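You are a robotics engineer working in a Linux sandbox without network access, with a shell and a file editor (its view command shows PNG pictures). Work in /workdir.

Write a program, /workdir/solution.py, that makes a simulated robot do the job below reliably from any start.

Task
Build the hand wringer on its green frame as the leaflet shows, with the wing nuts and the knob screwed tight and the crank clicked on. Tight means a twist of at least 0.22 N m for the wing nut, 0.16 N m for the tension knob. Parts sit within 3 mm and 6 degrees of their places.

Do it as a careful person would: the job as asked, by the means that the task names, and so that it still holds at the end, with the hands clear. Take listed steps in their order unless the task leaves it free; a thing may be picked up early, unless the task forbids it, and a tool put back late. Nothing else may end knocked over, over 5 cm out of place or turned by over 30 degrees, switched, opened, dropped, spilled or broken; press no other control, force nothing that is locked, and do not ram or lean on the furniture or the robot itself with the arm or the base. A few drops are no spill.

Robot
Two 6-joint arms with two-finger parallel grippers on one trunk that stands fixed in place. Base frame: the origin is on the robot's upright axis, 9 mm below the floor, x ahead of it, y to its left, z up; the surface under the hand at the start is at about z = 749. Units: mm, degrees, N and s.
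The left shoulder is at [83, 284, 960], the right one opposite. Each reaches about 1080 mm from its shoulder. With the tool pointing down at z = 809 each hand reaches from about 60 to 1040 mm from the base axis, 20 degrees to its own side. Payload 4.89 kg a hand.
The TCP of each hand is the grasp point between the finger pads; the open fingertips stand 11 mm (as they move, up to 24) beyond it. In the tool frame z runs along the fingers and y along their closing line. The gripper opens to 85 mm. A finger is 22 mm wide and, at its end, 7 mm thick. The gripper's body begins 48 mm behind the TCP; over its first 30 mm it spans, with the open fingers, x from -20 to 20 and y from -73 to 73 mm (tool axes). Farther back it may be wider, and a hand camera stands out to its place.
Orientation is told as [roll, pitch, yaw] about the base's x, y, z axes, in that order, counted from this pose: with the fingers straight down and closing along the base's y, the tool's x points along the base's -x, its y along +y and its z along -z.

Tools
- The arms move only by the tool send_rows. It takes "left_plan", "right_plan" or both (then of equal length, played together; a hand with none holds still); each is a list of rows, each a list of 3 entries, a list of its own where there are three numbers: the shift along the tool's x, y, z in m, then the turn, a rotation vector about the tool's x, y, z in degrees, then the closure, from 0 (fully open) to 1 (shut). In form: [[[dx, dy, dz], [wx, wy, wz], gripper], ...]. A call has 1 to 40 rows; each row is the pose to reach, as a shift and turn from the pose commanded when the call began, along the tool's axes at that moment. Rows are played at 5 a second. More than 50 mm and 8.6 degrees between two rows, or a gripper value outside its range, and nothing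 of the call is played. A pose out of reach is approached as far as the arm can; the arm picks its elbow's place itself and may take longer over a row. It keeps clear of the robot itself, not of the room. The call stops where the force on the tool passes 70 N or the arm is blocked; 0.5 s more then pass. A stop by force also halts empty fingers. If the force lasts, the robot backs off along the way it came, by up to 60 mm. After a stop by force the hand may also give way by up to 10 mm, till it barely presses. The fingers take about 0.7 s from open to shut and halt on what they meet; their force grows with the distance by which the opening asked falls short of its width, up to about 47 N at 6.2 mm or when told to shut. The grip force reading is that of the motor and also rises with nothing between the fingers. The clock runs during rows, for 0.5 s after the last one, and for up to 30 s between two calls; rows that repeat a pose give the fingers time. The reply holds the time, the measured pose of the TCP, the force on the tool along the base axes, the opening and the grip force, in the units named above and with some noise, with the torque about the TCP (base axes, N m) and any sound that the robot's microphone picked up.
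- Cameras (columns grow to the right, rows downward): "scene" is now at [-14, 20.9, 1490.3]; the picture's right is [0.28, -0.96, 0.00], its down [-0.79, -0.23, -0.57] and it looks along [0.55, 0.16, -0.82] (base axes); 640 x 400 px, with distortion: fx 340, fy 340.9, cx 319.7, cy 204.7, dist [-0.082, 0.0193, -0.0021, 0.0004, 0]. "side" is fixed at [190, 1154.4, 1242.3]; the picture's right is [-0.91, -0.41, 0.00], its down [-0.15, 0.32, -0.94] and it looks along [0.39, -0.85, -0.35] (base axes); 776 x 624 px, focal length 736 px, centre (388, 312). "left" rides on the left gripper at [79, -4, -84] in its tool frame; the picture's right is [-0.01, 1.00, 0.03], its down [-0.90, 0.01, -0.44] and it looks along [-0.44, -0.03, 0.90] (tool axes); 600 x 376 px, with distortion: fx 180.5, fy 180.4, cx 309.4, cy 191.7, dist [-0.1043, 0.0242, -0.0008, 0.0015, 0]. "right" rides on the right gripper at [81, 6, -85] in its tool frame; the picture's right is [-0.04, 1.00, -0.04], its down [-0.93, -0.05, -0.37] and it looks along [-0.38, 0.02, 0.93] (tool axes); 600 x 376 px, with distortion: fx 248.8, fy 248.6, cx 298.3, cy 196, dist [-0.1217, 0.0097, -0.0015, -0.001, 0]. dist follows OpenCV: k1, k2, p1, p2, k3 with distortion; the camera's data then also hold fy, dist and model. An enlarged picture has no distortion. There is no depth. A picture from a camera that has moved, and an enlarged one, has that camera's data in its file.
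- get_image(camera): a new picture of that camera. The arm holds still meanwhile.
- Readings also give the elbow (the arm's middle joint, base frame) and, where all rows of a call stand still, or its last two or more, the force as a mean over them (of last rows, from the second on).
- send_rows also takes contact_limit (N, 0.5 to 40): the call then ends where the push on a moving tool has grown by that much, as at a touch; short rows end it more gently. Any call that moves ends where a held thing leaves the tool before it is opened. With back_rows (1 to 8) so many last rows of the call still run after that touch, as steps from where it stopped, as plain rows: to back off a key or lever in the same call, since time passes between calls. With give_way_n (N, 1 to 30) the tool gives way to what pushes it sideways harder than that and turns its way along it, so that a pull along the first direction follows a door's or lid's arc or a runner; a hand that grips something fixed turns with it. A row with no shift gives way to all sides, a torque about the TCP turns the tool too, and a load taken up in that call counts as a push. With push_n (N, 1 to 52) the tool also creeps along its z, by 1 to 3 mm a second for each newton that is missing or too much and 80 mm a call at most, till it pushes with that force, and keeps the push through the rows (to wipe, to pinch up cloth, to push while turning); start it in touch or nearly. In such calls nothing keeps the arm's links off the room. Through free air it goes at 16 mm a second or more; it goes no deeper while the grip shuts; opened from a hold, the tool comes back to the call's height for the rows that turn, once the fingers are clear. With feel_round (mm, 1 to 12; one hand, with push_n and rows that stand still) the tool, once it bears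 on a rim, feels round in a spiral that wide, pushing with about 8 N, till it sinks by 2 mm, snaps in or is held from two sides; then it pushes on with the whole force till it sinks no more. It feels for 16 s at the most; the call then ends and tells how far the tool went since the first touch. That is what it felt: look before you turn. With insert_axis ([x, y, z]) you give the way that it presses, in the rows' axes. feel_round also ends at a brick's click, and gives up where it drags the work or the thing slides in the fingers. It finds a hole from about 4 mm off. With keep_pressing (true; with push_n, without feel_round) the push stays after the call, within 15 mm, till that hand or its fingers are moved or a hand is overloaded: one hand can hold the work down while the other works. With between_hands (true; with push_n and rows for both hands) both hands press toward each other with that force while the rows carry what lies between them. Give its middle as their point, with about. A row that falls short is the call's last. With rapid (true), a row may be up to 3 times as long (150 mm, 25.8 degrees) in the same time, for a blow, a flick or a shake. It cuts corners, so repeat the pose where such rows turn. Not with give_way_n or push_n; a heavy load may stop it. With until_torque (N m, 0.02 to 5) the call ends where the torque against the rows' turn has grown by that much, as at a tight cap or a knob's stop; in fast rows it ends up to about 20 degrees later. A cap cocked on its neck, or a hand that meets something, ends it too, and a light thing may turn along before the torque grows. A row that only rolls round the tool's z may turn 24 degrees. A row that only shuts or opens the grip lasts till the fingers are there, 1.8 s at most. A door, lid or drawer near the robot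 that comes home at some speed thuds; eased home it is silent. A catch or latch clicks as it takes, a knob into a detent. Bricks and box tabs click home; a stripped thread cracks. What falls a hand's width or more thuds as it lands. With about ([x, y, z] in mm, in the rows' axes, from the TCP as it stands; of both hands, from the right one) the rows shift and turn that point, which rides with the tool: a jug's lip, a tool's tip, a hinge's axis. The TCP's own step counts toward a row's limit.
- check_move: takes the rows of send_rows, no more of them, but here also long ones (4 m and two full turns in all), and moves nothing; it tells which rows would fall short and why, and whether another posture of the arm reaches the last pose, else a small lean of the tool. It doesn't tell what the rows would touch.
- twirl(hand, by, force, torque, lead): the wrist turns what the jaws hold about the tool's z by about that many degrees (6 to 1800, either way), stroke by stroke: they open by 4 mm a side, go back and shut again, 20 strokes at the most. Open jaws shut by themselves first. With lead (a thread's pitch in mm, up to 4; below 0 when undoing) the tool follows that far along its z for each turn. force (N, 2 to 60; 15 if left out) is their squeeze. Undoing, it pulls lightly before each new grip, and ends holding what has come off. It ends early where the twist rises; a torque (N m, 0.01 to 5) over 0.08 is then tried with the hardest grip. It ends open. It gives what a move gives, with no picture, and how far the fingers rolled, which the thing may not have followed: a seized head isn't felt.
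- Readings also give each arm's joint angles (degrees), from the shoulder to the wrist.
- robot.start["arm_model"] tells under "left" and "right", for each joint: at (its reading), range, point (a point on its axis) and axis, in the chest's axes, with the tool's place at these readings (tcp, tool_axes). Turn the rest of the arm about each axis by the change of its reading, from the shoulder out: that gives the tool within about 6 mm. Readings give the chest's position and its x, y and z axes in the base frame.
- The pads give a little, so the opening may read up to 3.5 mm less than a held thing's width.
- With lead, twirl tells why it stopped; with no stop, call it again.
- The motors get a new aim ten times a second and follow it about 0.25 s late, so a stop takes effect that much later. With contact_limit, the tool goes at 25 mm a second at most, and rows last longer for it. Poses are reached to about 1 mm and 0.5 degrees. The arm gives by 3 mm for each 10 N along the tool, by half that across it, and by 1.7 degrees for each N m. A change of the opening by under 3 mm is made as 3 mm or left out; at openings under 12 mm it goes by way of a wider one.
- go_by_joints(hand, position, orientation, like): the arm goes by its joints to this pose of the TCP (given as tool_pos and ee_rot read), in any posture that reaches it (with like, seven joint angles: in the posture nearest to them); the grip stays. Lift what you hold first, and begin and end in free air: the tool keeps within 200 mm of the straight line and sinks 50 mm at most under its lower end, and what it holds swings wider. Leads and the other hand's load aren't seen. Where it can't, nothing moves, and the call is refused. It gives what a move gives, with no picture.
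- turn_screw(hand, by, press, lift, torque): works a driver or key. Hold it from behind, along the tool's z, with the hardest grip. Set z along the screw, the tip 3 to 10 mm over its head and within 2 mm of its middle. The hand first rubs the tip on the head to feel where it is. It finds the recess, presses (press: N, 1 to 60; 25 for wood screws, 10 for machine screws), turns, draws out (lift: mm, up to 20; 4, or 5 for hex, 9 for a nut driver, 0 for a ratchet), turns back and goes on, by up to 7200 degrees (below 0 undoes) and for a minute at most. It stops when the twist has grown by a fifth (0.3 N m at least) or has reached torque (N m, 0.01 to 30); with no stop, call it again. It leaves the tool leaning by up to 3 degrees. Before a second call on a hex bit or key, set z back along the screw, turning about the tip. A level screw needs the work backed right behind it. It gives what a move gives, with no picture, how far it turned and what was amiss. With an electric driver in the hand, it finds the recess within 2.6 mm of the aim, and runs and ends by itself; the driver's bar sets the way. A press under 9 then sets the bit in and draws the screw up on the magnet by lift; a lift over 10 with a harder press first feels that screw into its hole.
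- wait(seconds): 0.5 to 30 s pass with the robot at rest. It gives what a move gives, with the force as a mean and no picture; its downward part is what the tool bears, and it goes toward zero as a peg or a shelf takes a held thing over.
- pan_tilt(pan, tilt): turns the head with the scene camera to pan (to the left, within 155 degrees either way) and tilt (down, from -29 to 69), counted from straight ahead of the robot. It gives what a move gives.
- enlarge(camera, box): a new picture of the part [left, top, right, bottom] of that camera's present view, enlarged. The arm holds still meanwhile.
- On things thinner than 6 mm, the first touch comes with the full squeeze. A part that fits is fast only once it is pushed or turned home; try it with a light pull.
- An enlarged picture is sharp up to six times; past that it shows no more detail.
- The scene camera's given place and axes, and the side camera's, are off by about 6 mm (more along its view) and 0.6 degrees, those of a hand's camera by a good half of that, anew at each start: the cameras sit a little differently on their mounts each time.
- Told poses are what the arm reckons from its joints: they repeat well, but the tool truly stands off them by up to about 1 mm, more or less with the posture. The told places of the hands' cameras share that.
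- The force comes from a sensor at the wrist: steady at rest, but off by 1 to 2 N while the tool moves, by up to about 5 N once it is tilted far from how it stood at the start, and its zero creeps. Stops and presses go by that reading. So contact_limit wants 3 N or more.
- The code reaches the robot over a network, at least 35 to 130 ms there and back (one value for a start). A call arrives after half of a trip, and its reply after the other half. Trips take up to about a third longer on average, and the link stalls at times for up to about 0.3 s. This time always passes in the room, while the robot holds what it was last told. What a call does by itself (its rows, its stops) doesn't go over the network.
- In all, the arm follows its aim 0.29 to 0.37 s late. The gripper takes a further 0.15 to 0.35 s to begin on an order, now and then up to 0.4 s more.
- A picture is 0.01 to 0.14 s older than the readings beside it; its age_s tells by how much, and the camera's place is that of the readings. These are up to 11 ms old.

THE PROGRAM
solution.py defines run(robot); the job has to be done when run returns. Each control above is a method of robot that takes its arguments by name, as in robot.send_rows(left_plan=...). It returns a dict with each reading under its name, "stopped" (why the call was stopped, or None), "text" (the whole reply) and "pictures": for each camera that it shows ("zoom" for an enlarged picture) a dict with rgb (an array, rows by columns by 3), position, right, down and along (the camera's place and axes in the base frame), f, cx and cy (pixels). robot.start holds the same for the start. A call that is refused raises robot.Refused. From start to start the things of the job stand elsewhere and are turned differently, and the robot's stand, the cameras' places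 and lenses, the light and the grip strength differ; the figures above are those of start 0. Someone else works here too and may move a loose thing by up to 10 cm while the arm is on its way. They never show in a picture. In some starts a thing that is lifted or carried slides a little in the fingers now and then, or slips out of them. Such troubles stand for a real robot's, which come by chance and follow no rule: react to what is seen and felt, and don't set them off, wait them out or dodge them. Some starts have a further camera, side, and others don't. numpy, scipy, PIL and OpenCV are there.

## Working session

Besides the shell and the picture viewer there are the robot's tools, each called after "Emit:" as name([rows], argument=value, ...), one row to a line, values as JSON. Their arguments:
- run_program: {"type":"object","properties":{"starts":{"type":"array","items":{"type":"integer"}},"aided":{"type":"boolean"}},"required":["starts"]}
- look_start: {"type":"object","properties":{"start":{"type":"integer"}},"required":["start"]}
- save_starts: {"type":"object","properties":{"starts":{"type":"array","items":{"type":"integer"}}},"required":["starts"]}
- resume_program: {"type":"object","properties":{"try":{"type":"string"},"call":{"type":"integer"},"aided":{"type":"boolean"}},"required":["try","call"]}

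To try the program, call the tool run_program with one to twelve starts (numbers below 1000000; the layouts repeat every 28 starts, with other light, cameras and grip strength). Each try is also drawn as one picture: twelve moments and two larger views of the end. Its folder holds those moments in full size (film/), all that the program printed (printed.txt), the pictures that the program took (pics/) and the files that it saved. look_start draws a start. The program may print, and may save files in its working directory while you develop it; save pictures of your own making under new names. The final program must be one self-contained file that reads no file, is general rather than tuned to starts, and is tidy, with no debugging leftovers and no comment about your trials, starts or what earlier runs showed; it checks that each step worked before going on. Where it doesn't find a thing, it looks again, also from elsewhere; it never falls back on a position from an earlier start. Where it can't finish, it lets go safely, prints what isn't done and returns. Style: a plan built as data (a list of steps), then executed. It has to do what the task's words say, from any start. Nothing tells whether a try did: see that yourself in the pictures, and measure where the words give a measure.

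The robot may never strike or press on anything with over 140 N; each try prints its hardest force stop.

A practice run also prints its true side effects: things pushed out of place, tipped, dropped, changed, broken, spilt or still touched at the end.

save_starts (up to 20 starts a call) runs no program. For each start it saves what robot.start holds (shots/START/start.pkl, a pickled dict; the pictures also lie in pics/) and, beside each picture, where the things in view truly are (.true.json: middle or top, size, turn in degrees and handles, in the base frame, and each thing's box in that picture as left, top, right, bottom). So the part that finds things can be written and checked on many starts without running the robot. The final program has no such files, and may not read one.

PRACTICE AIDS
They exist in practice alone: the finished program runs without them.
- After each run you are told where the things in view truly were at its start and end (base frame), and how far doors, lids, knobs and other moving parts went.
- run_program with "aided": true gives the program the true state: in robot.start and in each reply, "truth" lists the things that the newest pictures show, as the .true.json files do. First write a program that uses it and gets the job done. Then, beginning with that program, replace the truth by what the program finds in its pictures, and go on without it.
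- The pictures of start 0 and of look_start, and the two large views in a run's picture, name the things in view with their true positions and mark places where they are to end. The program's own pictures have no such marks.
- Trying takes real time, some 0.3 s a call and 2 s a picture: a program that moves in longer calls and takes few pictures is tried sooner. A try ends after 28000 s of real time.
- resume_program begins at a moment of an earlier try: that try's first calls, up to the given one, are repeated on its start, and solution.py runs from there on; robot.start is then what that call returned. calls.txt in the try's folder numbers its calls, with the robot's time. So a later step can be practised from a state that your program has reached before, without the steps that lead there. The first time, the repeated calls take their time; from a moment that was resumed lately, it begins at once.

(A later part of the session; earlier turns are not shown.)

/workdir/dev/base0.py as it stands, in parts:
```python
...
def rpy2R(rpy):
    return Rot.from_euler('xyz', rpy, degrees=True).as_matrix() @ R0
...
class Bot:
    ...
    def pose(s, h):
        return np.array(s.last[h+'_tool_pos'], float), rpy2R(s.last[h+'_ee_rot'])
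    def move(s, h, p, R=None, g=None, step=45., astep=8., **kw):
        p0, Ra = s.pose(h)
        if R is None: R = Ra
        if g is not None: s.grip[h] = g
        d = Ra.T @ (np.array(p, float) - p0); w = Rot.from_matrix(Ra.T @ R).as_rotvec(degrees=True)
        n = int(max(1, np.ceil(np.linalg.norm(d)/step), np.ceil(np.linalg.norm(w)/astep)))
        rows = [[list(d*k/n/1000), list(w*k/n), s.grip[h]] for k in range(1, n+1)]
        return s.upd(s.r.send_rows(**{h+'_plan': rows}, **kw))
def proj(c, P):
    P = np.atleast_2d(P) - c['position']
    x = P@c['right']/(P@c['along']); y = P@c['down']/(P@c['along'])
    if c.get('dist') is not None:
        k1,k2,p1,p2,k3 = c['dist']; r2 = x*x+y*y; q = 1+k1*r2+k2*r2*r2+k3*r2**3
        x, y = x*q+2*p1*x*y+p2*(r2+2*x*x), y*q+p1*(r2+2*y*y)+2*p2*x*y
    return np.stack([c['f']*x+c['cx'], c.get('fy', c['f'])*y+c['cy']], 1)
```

Emit:
run_program(starts=[0])

```text
start 0: the program ran to its end; ended at 6 s after 10 calls; force stops 0; side effects: none; picture: runs/004_start0/film.png
truly, at the start (base frame, mm): drip pan middle [509.0, 210.0, 760.0], turned -100.0 degrees; pale bearing block middle [497.0, 344.0, 761.0], turned -136.0 degrees; dark bearing block middle [507.0, 478.0, 766.0], turned 172.0 degrees; coil spring middle [351.0, 46.0, 763.0], turned -152.0 degrees; feed board middle [596.0, -159.0, 755.0], turned -10.0 degrees; pale bearing block middle [546.0, 84.0, 761.0], turned 33.0 degrees; dark bearing block middle [657.0, -34.0, 766.0], turned 129.0 degrees; coil spring middle [432.0, 54.0, 763.0], turned -59.0 degrees; feed board middle [526.0, -272.0, 755.0], turned 21.0 degrees; grey roller middle [727.0, 588.0, 780.0], turned 103.0 degrees; white roller middle [699.0, 664.0, 780.0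], turned 103.0 degrees; pressure bar middle [812.0, 331.0, 755.0], turned 156.0 degrees; top bridge middle [398.0, 227.0, 759.0], turned -95.0 degrees; gear guard middle [552.0, 415.0, 803.0], turned -83.0 degrees; wing nut middle [448.0, -109.0, 758.0], turned -13.0 degrees; wing nut middle [327.0, -303.0, 758.0], turned 42.0 degrees
truly, at the end (base frame, mm): drip pan middle [509.0, 210.0, 760.0], turned -100.0 degrees; pale bearing block middle [497.0, 344.0, 761.0], turned -136.0 degrees; dark bearing block middle [507.0, 478.0, 766.0], turned 172.0 degrees; coil spring middle [351.0, 46.0, 763.0], turned -152.0 degrees; feed board middle [596.0, -159.0, 755.0], turned -10.0 degrees; pale bearing block middle [546.0, 84.0, 761.0], turned 33.0 degrees; dark bearing block middle [657.0, -34.0, 766.0], turned 129.0 degrees; coil spring middle [432.0, 54.0, 763.0], turned -59.0 degrees; feed board middle [526.0, -272.0, 755.0], turned 21.0 degrees; grey roller middle [727.0, 588.0, 780.0], turned 103.0 degrees; white roller middle [699.0, 664.0, 780.0], turned 103.0 degrees; pressure bar middle [812.0, 331.0, 755.0], turned 156.0 degrees; top bridge middle [398.0, 227.0, 759.0], turned -95.0 degrees; gear guard middle [552.0, 415.0, 803.0], turned -83.0 degrees; wing nut middle [448.0, -109.0, 758.0], turned -13.0 degrees; wing nut middle [327.0, -303.0, 758.0], turned 42.0 degrees
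clock: 1.7
left_tool_pos: [600.3, 375.4, 1108.0]
left_ee_rot: [0.0, 0.0, 0.0]
left_contact_force: [0.0, -0.5, 0.2]
left_wrist_torque: [0.08, -0.01, 0.01]
left_finger_gap: 85.1
left_finger_force: 0.1
left_joint angles: [-9.6, 4.7, 0.0, 90.2, 94.9, 90.0, -9.6]
left_elbow: [95.1, 419.0, 1384.1]
right_tool_pos: [559.9, -149.8, 1000.1]
right_ee_rot: [0.0, -39.7, -0.2]
right_contact_force: [0.8, -2.2, -0.7]
right_wrist_torque: [0.28, -0.04, 0.2]
right_finger_gap: 85.1
right_finger_force: 0.2
right_joint angles: [20.3, 5.9, 0.0, 125.3, 169.0, 102.9, 16.0]
right_elbow: [97.9, -397.9, 1382.8]
right joints allow a turn about the tool's z of: [160.0, -190.0]
chest position: [-0.2, 0.1, 960.0]
chest axes: [[1.0, 0.0, -0.0001], [0.0, 1.0, -0.0001], [0.0001, 0.0001, 1.0]]
head pan, tilt: [16.2, 55.4] dict_keys(['stopped', 'text', 'clock', 'left_tool_pos', 'left_ee_rot', 'left_contact_force', 'left_wrist_torque', 'left_finger_gap', 'left_finger_force', 'left_joint angles', 'left_elbow', 'right_tool_pos', 'right_ee_rot', 'right_contact_force', 'right_wrist_torque', 'right_finger_gap', 'right_finger_force', 'right_joint angles', 'right_elbow', "right joints allow a turn about the tool's z of", 'chest position', 'chest axes', 'head pan, tilt', 'pictures']) dict_keys([])
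dict_keys(['stopped', 'text', 'taken', 'pictures'])
clock: 5.5
left_tool_pos: [600.4, 375.4, 1108.0]
left_ee_rot: [0.0, 0.0, 0.0]
left_contact_force: [0.0, 0.1, 0.2]
left_wrist_torque: [-0.01, 0.01, 0.01]
left_finger_gap: 85.1
left_finger_force: 0.0
left_joint angles: [-9.6, 4.7, 0.0, 90.2, 94.9, 90.0, -9.6]
left_elbow: [95.1, 419.0, 1384.1]
right_tool_pos: [450.7, -450.6, 1099.4]
right_ee_rot: [0.0, -0.5, 0.4]
right_contact_force: [-0.9, -0.2, -0.6]
right_wrist_torque: [0.04, -0.14, 0.0]
right_finger_gap: 85.1
right_finger_force: 0.1
right_joint angles: [-24.6, -17.1, 0.0, 110.9, 94.2, 89.8, -25.0]
right_elbow: [-50.8, -362.0, 1366.0]
chest position: [-0.2, 0.1, 960.0]
chest axes: [[1.0, 0.0, 0.0], [0.0, 1.0, 0.0], [0.0, 0.0, 1.0]]
head pan, tilt: [-10.0, 38.0]
[317.74270465 208.5112163 ]
```

```bash
cd /workdir && ls runs/004_start0/pics | grep png; cat > dev/mont.py <<'EOF'
import sys
from PIL import Image, ImageDraw
import os
def mont(files, out, cols=2, scale=1.0, label=True):
    ims=[Image.open(f).convert('RGB') for f in files]
    ims=[i.resize((int(i.width*scale),int(i.height*scale)),Image.LANCZOS) if scale!=1 else i for i in ims]
    w=max(i.width for i in ims); h=max(i.height for i in ims)
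    W=Image.new('RGB',(w*cols,h*((len(ims)+cols-1)//cols)))
    for k,i in enumerate(ims):
        if label: ImageDraw.Draw(i).text((3,3),os.path.basename(files[k])[:-4],fill=(255,255,0))
        W.paste(i,((k%cols)*w,(k//cols)*h))
    W.save(out)
if __name__=='__main__':
    mont(sys.argv[4:], sys.argv[1], int(sys.argv[2]), float(sys.argv[3]))
EOF
python3 dev/mont.py pics/m.png 2 1 runs/004_start0/pics/00{2,3,7,9,8}*.png runs/004_start0/pics/010*.png
```

```text
000_left.png
000_right.png
000_scene.png
000_side.png
002_right.png
003_zoom.png
007_scene.png
008_zoom.png
009_zoom.png
010_zoom.png
011_zoom.png
```

View /workdir/pics/m.png

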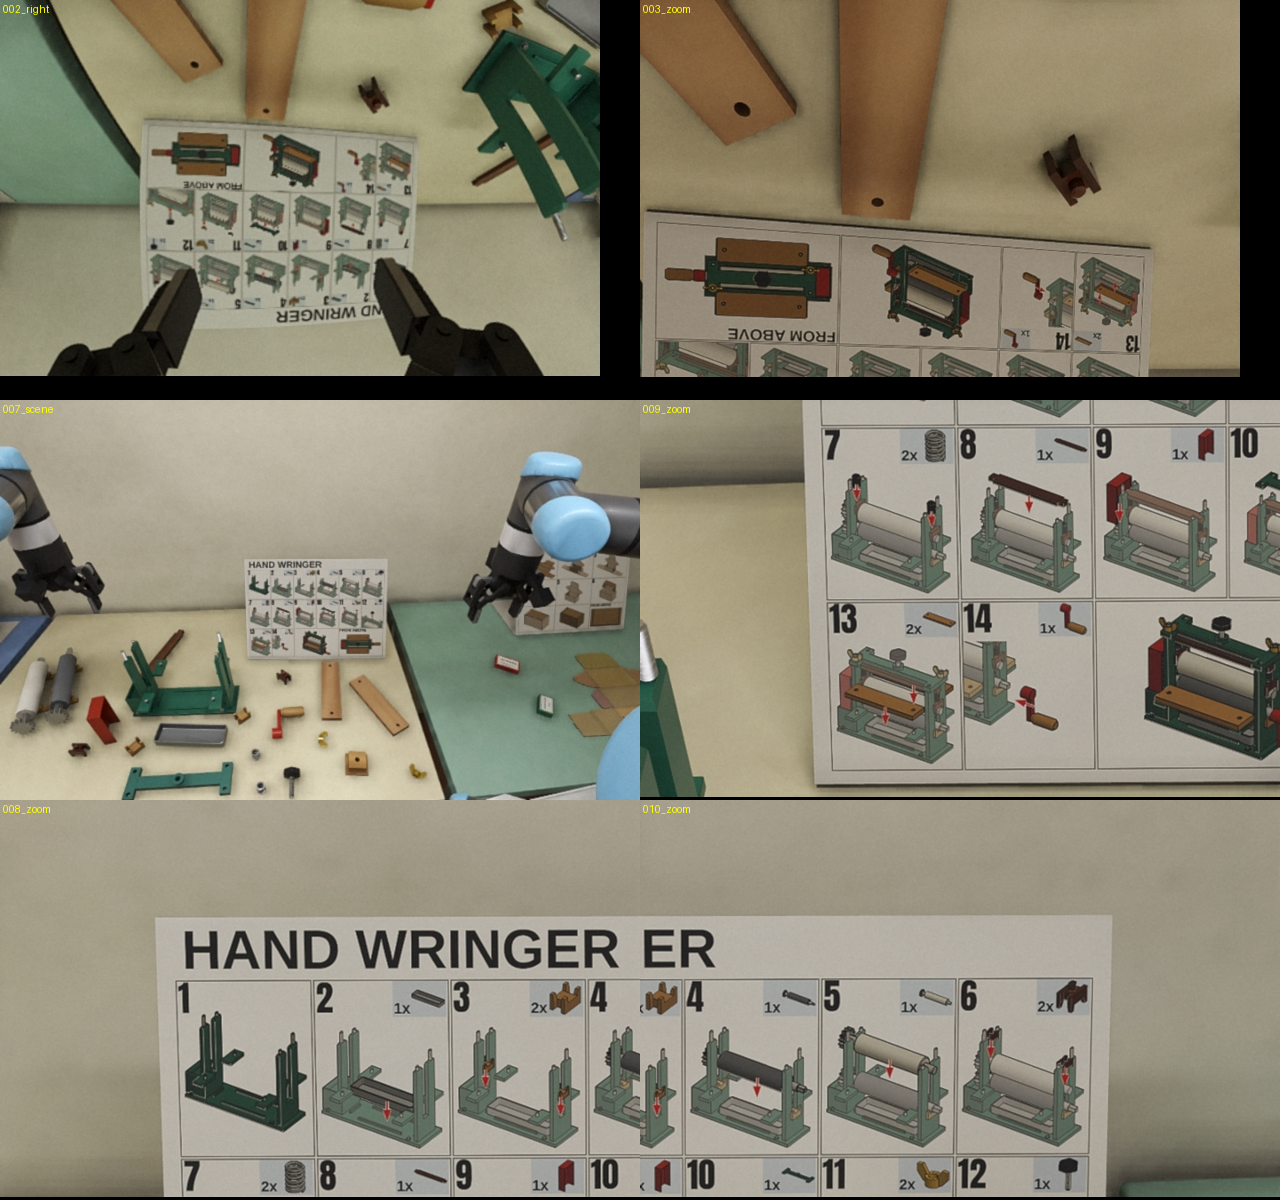

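```bash
cd /workdir && cat >> dev/base0.py <<'EOF'
def cam_in_tool(b, h, c):
    p, R = b.pose(h)
    return R.T @ (c['position'] - p), R.T @ np.stack([c['right'], c['down'], c['along']], 1)
def shoot(b, h, T, half, name):
    p, R = b.pose(h); t, Rc = b.mount[h]
    c = dict(b.r.start['pictures'][h]); c['position'] = p + R@t; M = R@Rc; c['right'], c['down'], c['along'] = M.T
    uv = proj(c, T)[0]; d = np.linalg.norm(np.array(T)-c['position']); H, W = c['rgb'].shape[:2]
    hh = max(half*c['f']/d, H/12); hw = hh*W/H
    hh=min(hh,H/2); hw=min(hw,W/2)
    u = np.clip(uv[0], hw, W-hw); v = np.clip(uv[1], hh, H-hh)
    r = b.r.enlarge(camera=h, box=[int(u-hw), int(v-hh), int(u+hw), int(v+hh)])
    z = r['pictures']['zoom']
    b.shots.append(dict(name=name, hand=h, p=p, R=R, cam=z))
    return z
def view(b, h, T, dist, yaw, elev):
    """camera looks at T from dist; heading yaw; elev = angle below horizontal"""
    t, Rc = b.mount[h]
    R = Rot.from_euler('z', yaw, degrees=True).as_matrix() @ rpy2R([0, -(90-elev-15), 0])
    d = np.array([np.cos(np.radians(elev))*np.cos(np.radians(yaw)), np.cos(np.radians(elev))*np.sin(np.radians(yaw)), -np.sin(np.radians(elev))])
    p = np.array(T) - dist*d - R@t
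    p0, Ra = b.pose(h)
    if np.linalg.norm(p-p0) > 150:
        zz = max(p0[2], p[2], 1060)
        b.move(h, [p0[0], p0[1], zz]); b.move(h, [p[0], p[1], zz], R)
    r = b.move(h, p, R)
    e = np.linalg.norm(b.pose(h)[0]-p)
    if r['stopped'] or e > 3: print('view', h, T, yaw, elev, r['stopped'], e)
    b.move(h, p, R)
EOF
cat dev/base0.py > solution.py; cat >> solution.py <<'EOF'
def run(robot):
    b = Bot(robot); b.shots = []
    b.mount = {h: cam_in_tool(b, h, robot.start['pictures'][h]) for h in ('left','right')}
    h='right'
    b.move('left', [450, 650, 1110])
    items = [('pale',[546,84,761],25),('dark',[657,-34,766],25),('spring',[432,54,763],25),('nut',[448,-109,758],25),('nut2',[327,-303,758],25),
             ('crank',[520,-20,762],60),('knob',[365,-30,762],40),('rest',[375,-175,765],40),('board',[596,-159,755],110),('pan',[509,210,760],70),('bridge',[398,227,759],90)]
    for n,T,half in items:
        for yaw, elev in ((0,88),(50,50),(-40,50)):
            if n in('dark','board') and elev==88: pass
            view(b, h, T, 330 if elev>80 else 340, yaw, elev)
            shoot(b, h, T, half, f'{n}_{yaw}_{elev}')
    view(b,h,[800,-150,870],400,0,35)
    for dy in (110,0,-110):
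        for dz in (-70,0,70):
            shoot(b,h,[800+dz*0.45,-150+dy,850+dz],45,f'leaf_{dy}_{dz}')
    pickle.dump(b.shots, open('shots.pkl','wb'))
EOF
```

```text
(no output)
```

Emit:
run_program(starts=[0])

```text
start 0: the program ran to its end; ended at 162 s after 149 calls; force stops 0; side effects: none; picture: runs/005_start0/film.png
truly, at the start (base frame, mm): drip pan middle [509.0, 210.0, 760.0], turned -100.0 degrees; pale bearing block middle [497.0, 344.0, 761.0], turned -136.0 degrees; dark bearing block middle [507.0, 478.0, 766.0], turned 172.0 degrees; coil spring middle [351.0, 46.0, 763.0], turned -152.0 degrees; feed board middle [596.0, -159.0, 755.0], turned -10.0 degrees; pale bearing block middle [546.0, 84.0, 761.0], turned 33.0 degrees; dark bearing block middle [657.0, -34.0, 766.0], turned 129.0 degrees; coil spring middle [432.0, 54.0, 763.0], turned -59.0 degrees; feed board middle [526.0, -272.0, 755.0], turned 21.0 degrees; grey roller middle [727.0, 588.0, 780.0], turned 103.0 degrees; white roller middle [699.0, 664.0, 780.0], turned 103.0 degrees; pressure bar middle [812.0, 331.0, 755.0], turned 156.0 degrees; top bridge middle [398.0, 227.0, 759.0], turned -95.0 degrees; gear guard middle [552.0, 415.0, 803.0], turned -83.0 degrees; wing nut middle [448.0, -109.0, 758.0], turned -13.0 degrees; wing nut middle [327.0, -303.0, 758.0], turned 42.0 degrees
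truly, at the end (base frame, mm): drip pan middle [509.0, 210.0, 760.0], turned -100.0 degrees; pale bearing block middle [497.0, 344.0, 761.0], turned -136.0 degrees; dark bearing block middle [507.0, 478.0, 766.0], turned 172.0 degrees; coil spring middle [351.0, 46.0, 763.0], turned -152.0 degrees; feed board middle [596.0, -159.0, 755.0], turned -10.0 degrees; pale bearing block middle [546.0, 84.0, 761.0], turned 33.0 degrees; dark bearing block middle [657.0, -34.0, 766.0], turned 129.0 degrees; coil spring middle [432.0, 54.0, 763.0], turned -59.0 degrees; feed board middle [526.0, -272.0, 755.0], turned 21.0 degrees; grey roller middle [727.0, 588.0, 780.0], turned 103.0 degrees; white roller middle [699.0, 664.0, 780.0], turned 103.0 degrees; pressure bar middle [812.0, 331.0, 755.0], turned 156.0 degrees; top bridge middle [398.0, 227.0, 759.0], turned -95.0 degrees; gear guard middle [552.0, 415.0, 803.0], turned -83.0 degrees; wing nut middle [448.0, -109.0, 758.0], turned -13.0 degrees; wing nut middle [327.0, -303.0, 758.0], turned 42.0 degrees
view right [327, -303, 758] 50 50 None 47.23614160169655
view right [398, 227, 759] -40 50 None 125.59006129762396
```

```bash
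cd /workdir; ls runs/*/ | tail -12
```

```text
pics
printed.txt
solution.py

runs/005_start0/:
calls.txt
film
film.png
pics
printed.txt
shots.pkl
solution.py
```

```bash
cd /workdir; cat > dev/dump.py <<'EOF'
import pickle, sys, os
from PIL import Image
run=sys.argv[1]
S=pickle.load(open(f'/workdir/runs/{run}/shots.pkl','rb'))
os.makedirs(f'/workdir/pics/{run}',exist_ok=True)
for s in S:
    Image.fromarray(s['cam']['rgb']).rotate(180).save(f'/workdir/pics/{run}/{s["name"]}.png')
print([s['name'] for s in S])
EOF
python3 dev/dump.py 005_start0; P=pics/005_start0; python3 dev/mont.py pics/m.png 3 1 $P/pale_{0_88,50_50,-40_50}.png $P/dark_{0_88,50_50,-40_50}.png $P/spring_{0_88,50_50,-40_50}.png $P/nut_{0_88,50_50,-40_50}.png
```

```text
['pale_0_88', 'pale_50_50', 'pale_-40_50', 'dark_0_88', 'dark_50_50', 'dark_-40_50', 'spring_0_88', 'spring_50_50', 'spring_-40_50', 'nut_0_88', 'nut_50_50', 'nut_-40_50', 'nut2_0_88', 'nut2_50_50', 'nut2_-40_50', 'crank_0_88', 'crank_50_50', 'crank_-40_50', 'knob_0_88', 'knob_50_50', 'knob_-40_50', 'rest_0_88', 'rest_50_50', 'rest_-40_50', 'board_0_88', 'board_50_50', 'board_-40_50', 'pan_0_88', 'pan_50_50', 'pan_-40_50', 'bridge_0_88', 'bridge_50_50', 'bridge_-40_50', 'leaf_110_-70', 'leaf_110_0', 'leaf_110_70', 'leaf_0_-70', 'leaf_0_0', 'leaf_0_70', 'leaf_-110_-70', 'leaf_-110_0', 'leaf_-110_70']
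```

View /workdir/pics/m.png

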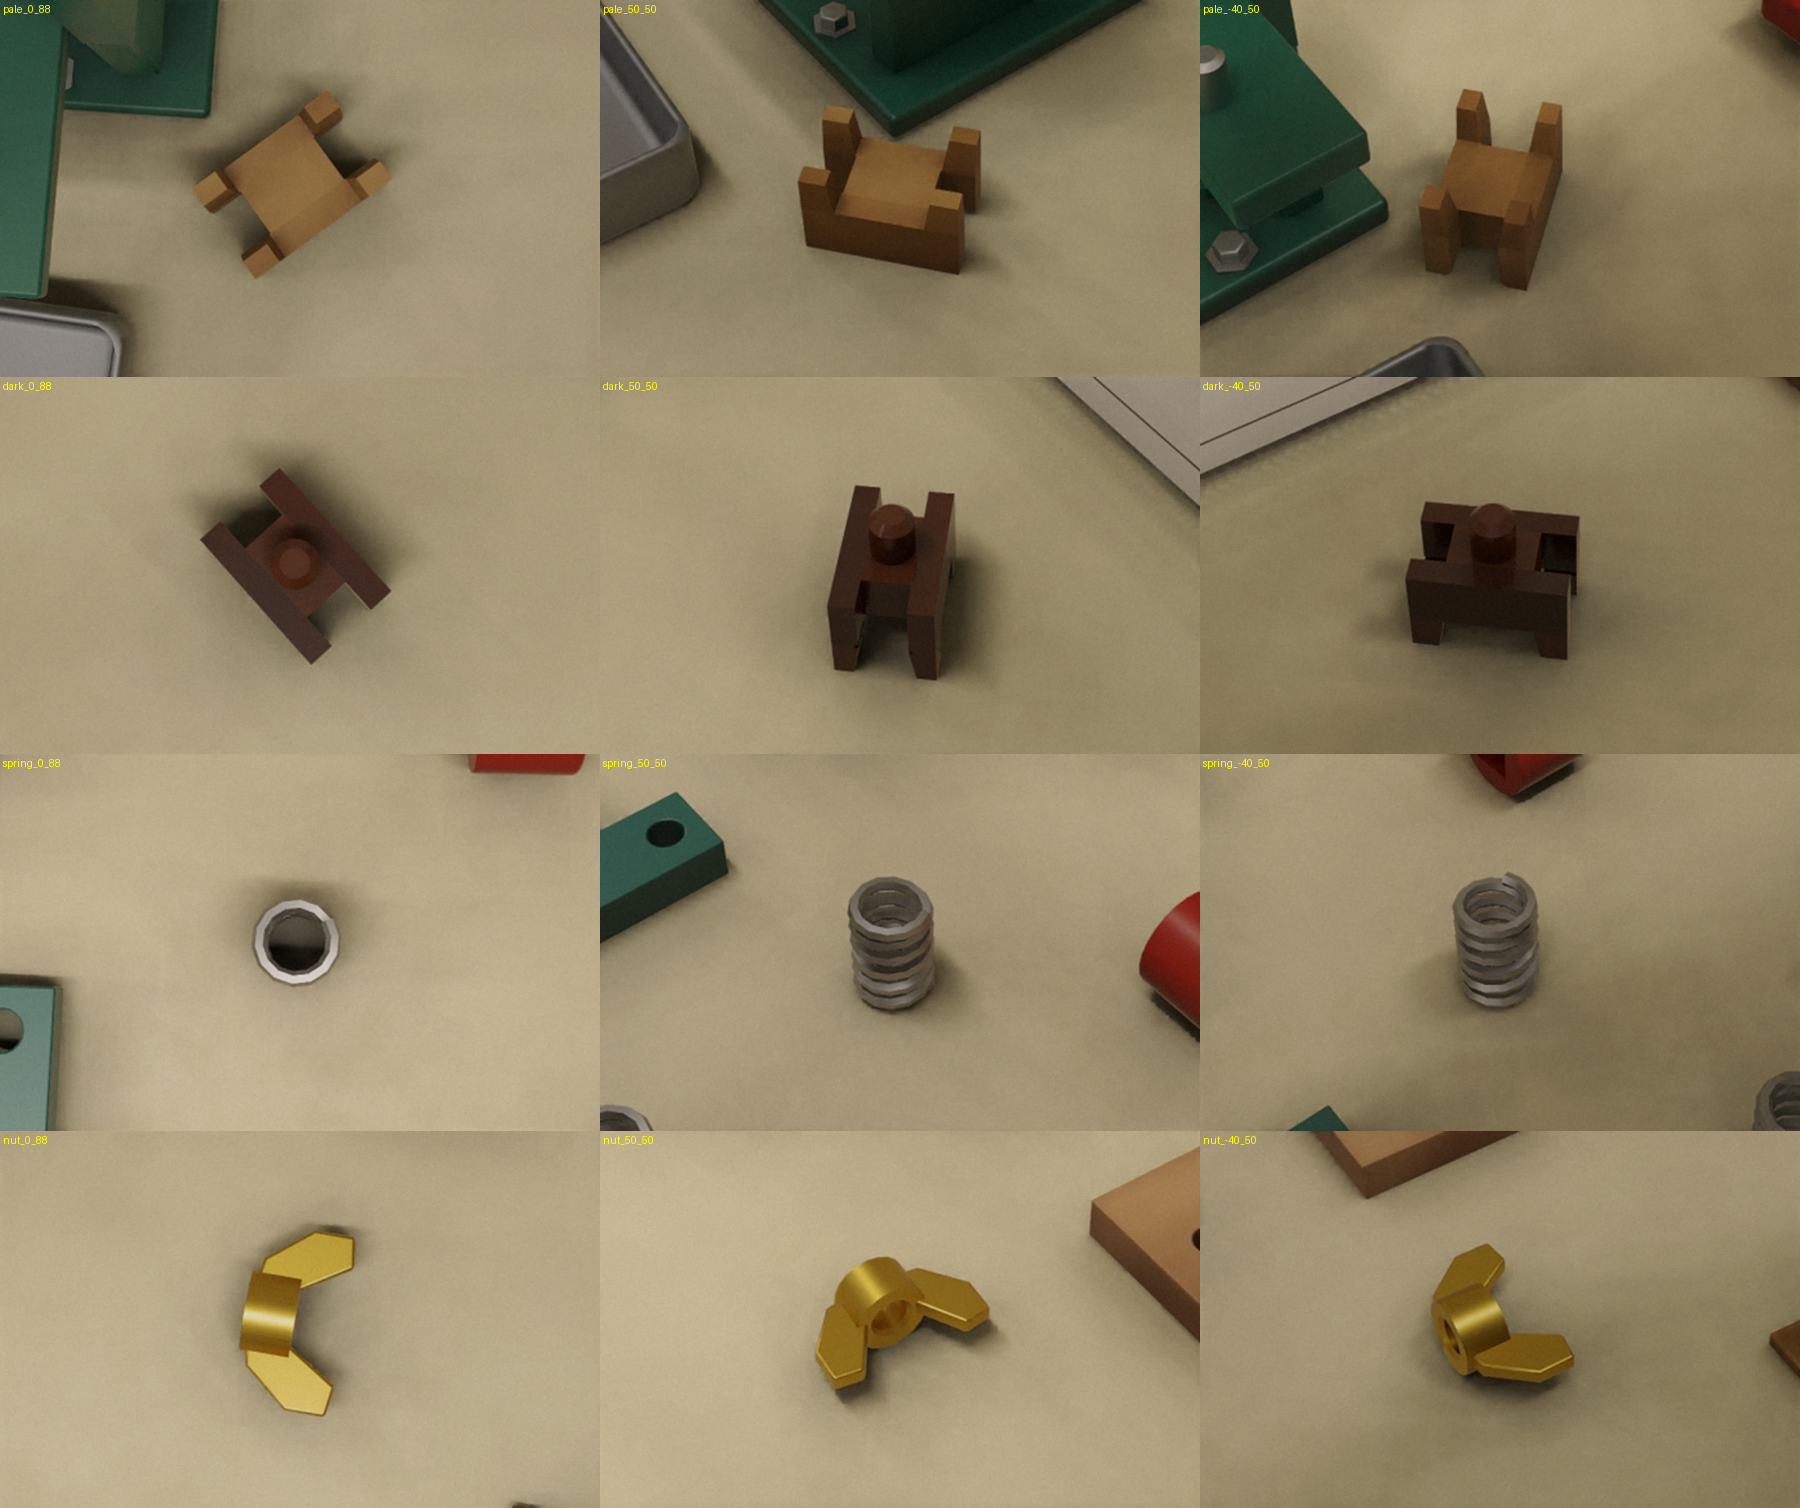

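```bash
cd /workdir; P=pics/005_start0; python3 dev/mont.py pics/m.png 3 1 $P/crank_{0_88,50_50,-40_50}.png $P/knob_{0_88,50_50,-40_50}.png $P/rest_{0_88,50_50,-40_50}.png $P/bridge_{0_88,50_50}.png $P/pan_50_50.png;  python3 dev/mont.py pics/m2.png 3 1 $P/leaf_{110,0,-110}_70.png $P/leaf_{110,0,-110}_0.png $P/leaf_{110,0,-110}_-70.png
```

```text
(no output)
```

View /workdir/pics/m.png

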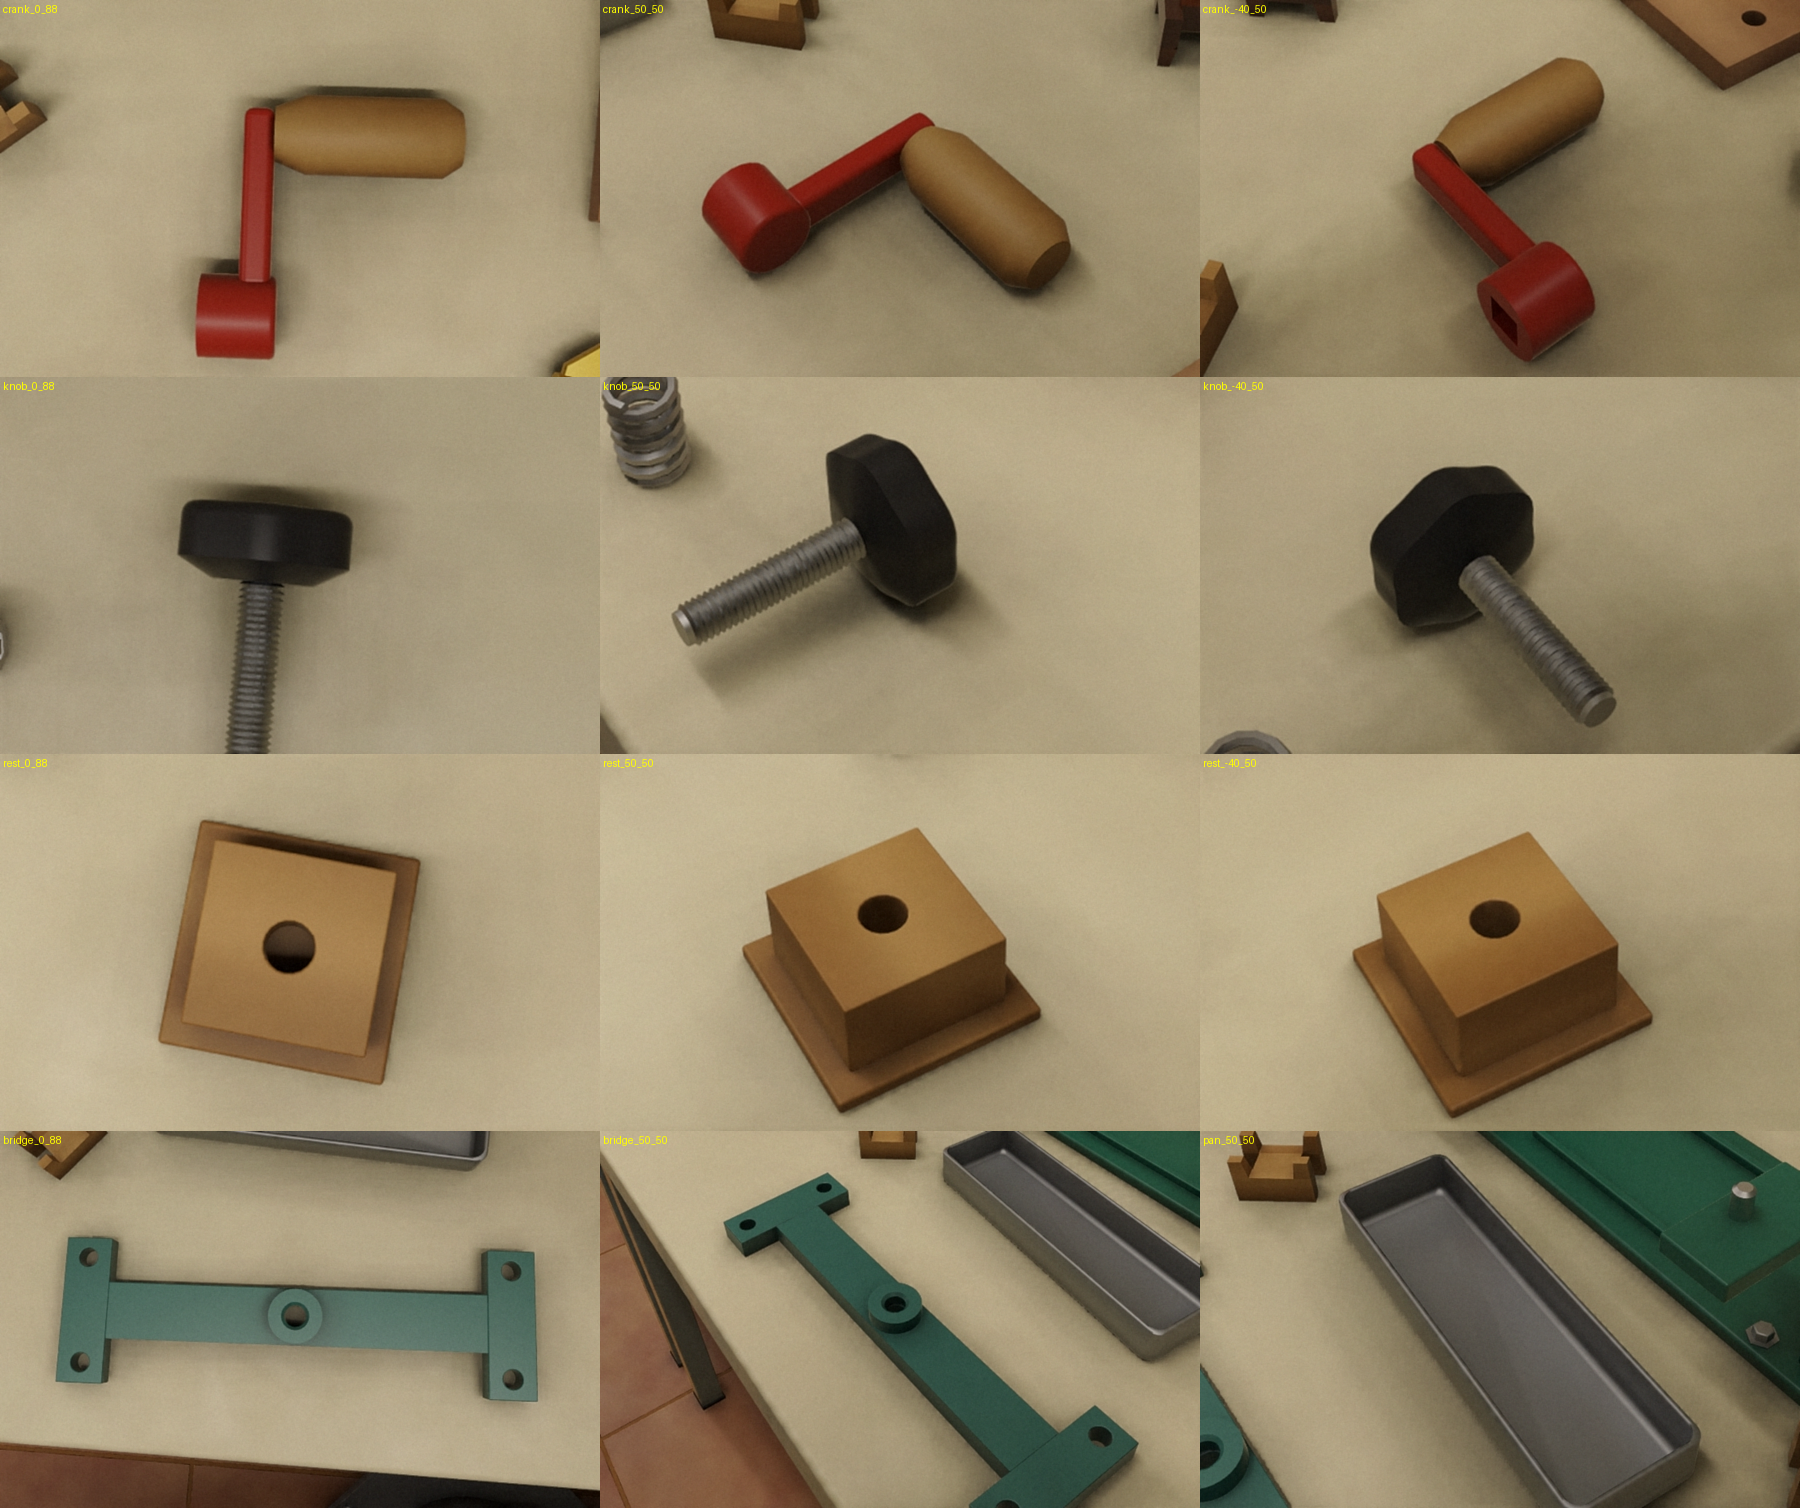

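View /workdir/pics/m2.png

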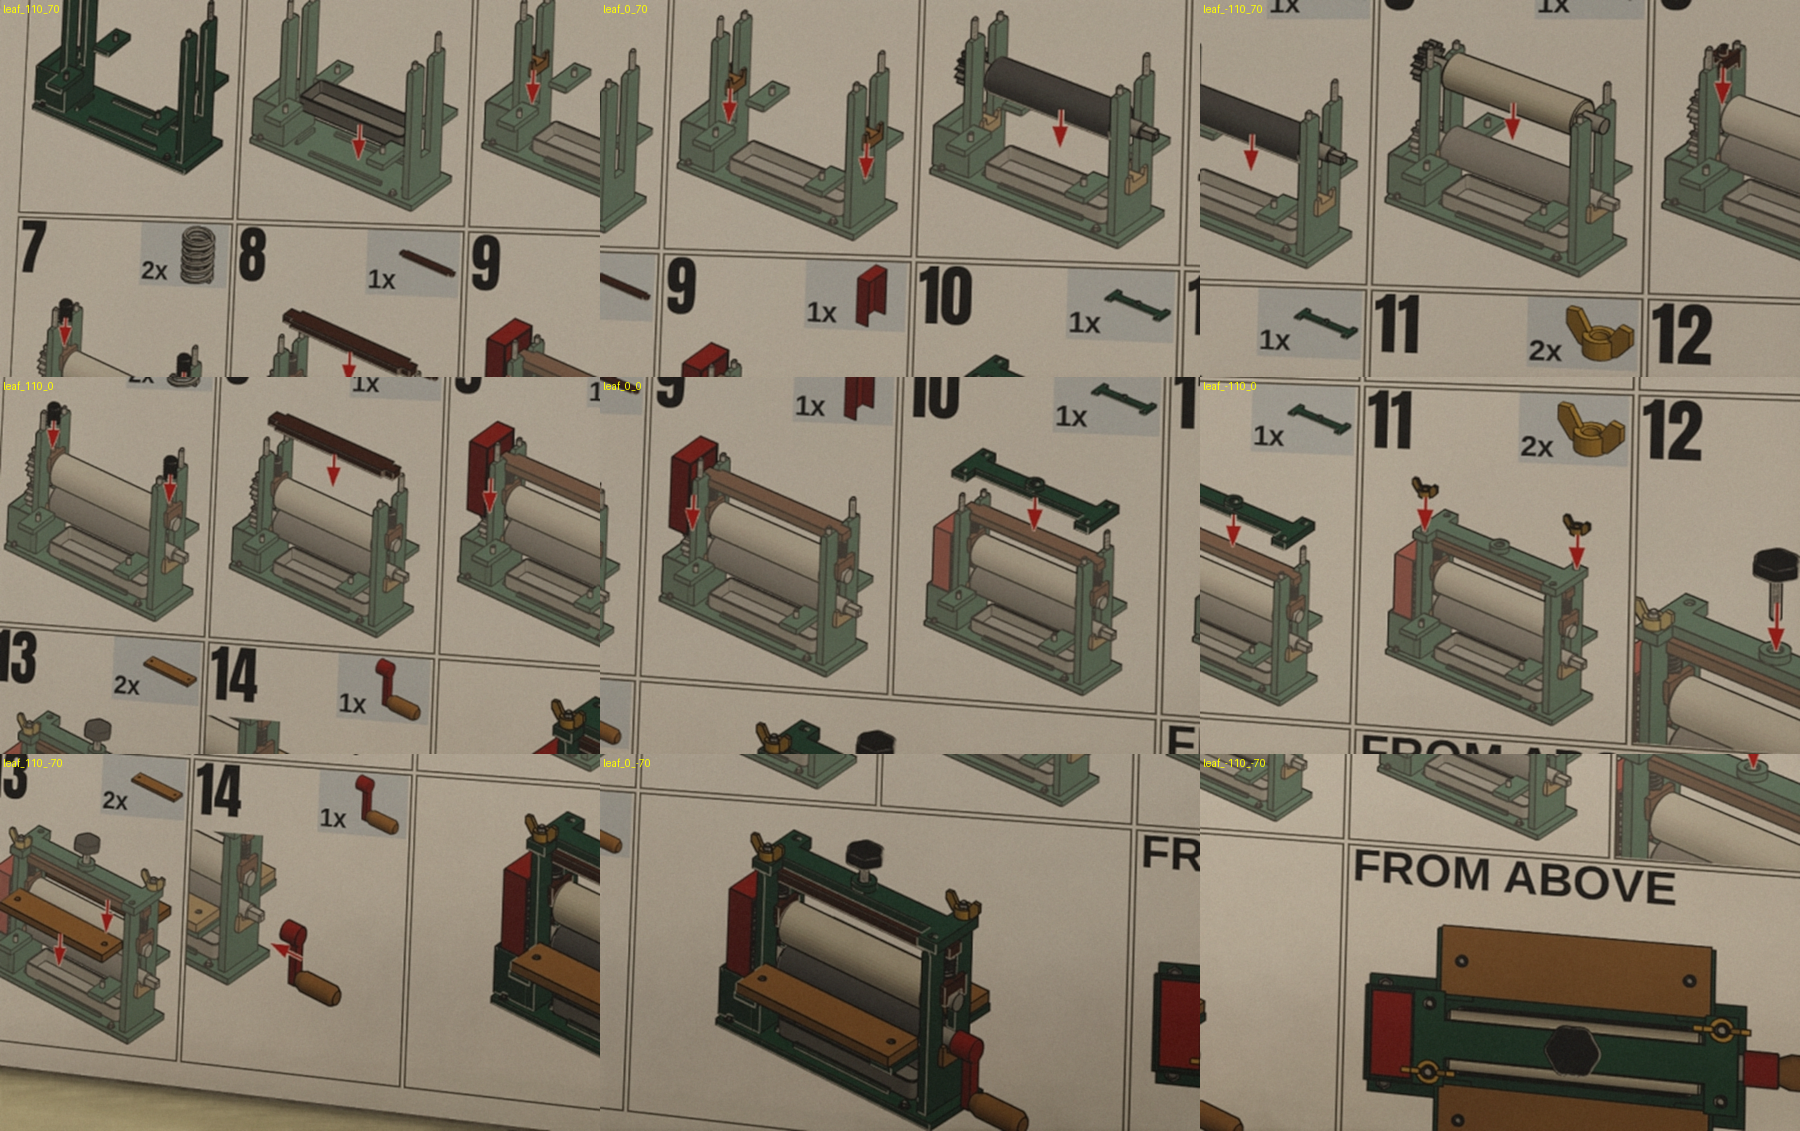

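```bash
cd /workdir
cat dev/base0.py > solution.py; cat >> solution.py <<'EOF'
def run(robot):
    b = Bot(robot); b.shots = []
    b.mount = {h: cam_in_tool(b, h, robot.start['pictures'][h]) for h in ('left','right')}
    h='left'
    b.move('right', [450, -450, 1143])
    items = [('gear',[610,605,780],45,((0,88),(10,40),(-50,50),(60,50))),('sq',[830,630,780],45,((0,88),(-50,50),(60,50),(120,55))),
             ('rollers',[713,626,780],150,((0,88),(-60,55),(60,55))),
             ('guard',[552,415,803],70,((0,88),(50,50),(-40,50),(100,50))),('bar',[812,331,755],110,((0,88),(-50,60))),('barend',[715,374,755],30,((0,88),(-70,55)))]
    for n,T,half,vs in items:
        for yaw, elev in vs:
            view(b, h, T, 340 if n!='guard' else 380, yaw, elev)
            shoot(b, h, T, half, f'{n}_{yaw}_{elev}')
    C=np.array([635,235,850])
    for h, vs in (('left',((0,88),(0,45),(-50,45),(-100,45),(-140,55))), ('right',((0,88),(0,45),(45,45),(90,45),(130,55)))):
        if h=='right': b.move('left',[450,650,1150], rpy2R([0,0,0]))
        for yaw, elev in vs:
            view(b, h, C, 430, yaw, elev)
            shoot(b, h, C, 160, f'frame_{h}_{yaw}_{elev}')
            for n,T in (('Lt',[650,340,940]),('Rt',[620,130,940]),('Lb',[650,350,800]),('Rb',[620,140,800])):
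                shoot(b, h, T, 60, f'frame{n}_{h}_{yaw}_{elev}')
    pickle.dump(b.shots, open('shots.pkl','wb'))
EOF
```

```text
(no output)
```

Emit:
run_program(starts=[0])

```text
start 0: the program ran to its end; ended at 147 s after 163 calls; force stops 0; side effects: none; picture: runs/006_start0/film.png
truly, at the start (base frame, mm): drip pan middle [509.0, 210.0, 760.0], turned -100.0 degrees; pale bearing block middle [497.0, 344.0, 761.0], turned -136.0 degrees; dark bearing block middle [507.0, 478.0, 766.0], turned 172.0 degrees; coil spring middle [351.0, 46.0, 763.0], turned -152.0 degrees; feed board middle [596.0, -159.0, 755.0], turned -10.0 degrees; pale bearing block middle [546.0, 84.0, 761.0], turned 33.0 degrees; dark bearing block middle [657.0, -34.0, 766.0], turned 129.0 degrees; coil spring middle [432.0, 54.0, 763.0], turned -59.0 degrees; feed board middle [526.0, -272.0, 755.0], turned 21.0 degrees; grey roller middle [727.0, 588.0, 780.0], turned 103.0 degrees; white roller middle [699.0, 664.0, 780.0], turned 103.0 degrees; pressure bar middle [812.0, 331.0, 755.0], turned 156.0 degrees; top bridge middle [398.0, 227.0, 759.0], turned -95.0 degrees; gear guard middle [552.0, 415.0, 803.0], turned -83.0 degrees; wing nut middle [448.0, -109.0, 758.0], turned -13.0 degrees; wing nut middle [327.0, -303.0, 758.0], turned 42.0 degrees
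truly, at the end (base frame, mm): drip pan middle [509.0, 210.0, 760.0], turned -100.0 degrees; pale bearing block middle [497.0, 344.0, 761.0], turned -136.0 degrees; dark bearing block middle [507.0, 478.0, 766.0], turned 172.0 degrees; coil spring middle [351.0, 46.0, 763.0], turned -152.0 degrees; feed board middle [596.0, -159.0, 755.0], turned -10.0 degrees; pale bearing block middle [546.0, 84.0, 761.0], turned 33.0 degrees; dark bearing block middle [657.0, -34.0, 766.0], turned 129.0 degrees; coil spring middle [432.0, 54.0, 763.0], turned -59.0 degrees; feed board middle [526.0, -272.0, 755.0], turned 21.0 degrees; grey roller middle [727.0, 588.0, 780.0], turned 103.0 degrees; white roller middle [699.0, 664.0, 780.0], turned 103.0 degrees; pressure bar middle [812.0, 331.0, 755.0], turned 156.0 degrees; top bridge middle [398.0, 227.0, 759.0], turned -95.0 degrees; gear guard middle [552.0, 415.0, 803.0], turned -83.0 degrees; wing nut middle [448.0, -109.0, 758.0], turned -13.0 degrees; wing nut middle [327.0, -303.0, 758.0], turned 42.0 degrees
view left [830, 630, 780] 0 88 None 47.0892262070285
view right [635 235 850] 0 88 None 167.21443957658894
view right [635 235 850] 130 55 None 36.77905713970971
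```

```bash
cd /workdir; python3 dev/dump.py 006_start0 >/dev/null; P=pics/006_start0; python3 dev/mont.py pics/m.png 3 1 $P/gear_{0_88,10_40,-50_50}.png $P/sq_{0_88,-50_50,120_55}.png $P/rollers_0_88.png $P/guard_{50_50,100_50}.png $P/bar_0_88.png $P/barend_-70_55.png $P/guard_0_88.png
```

```text
(no output)
```

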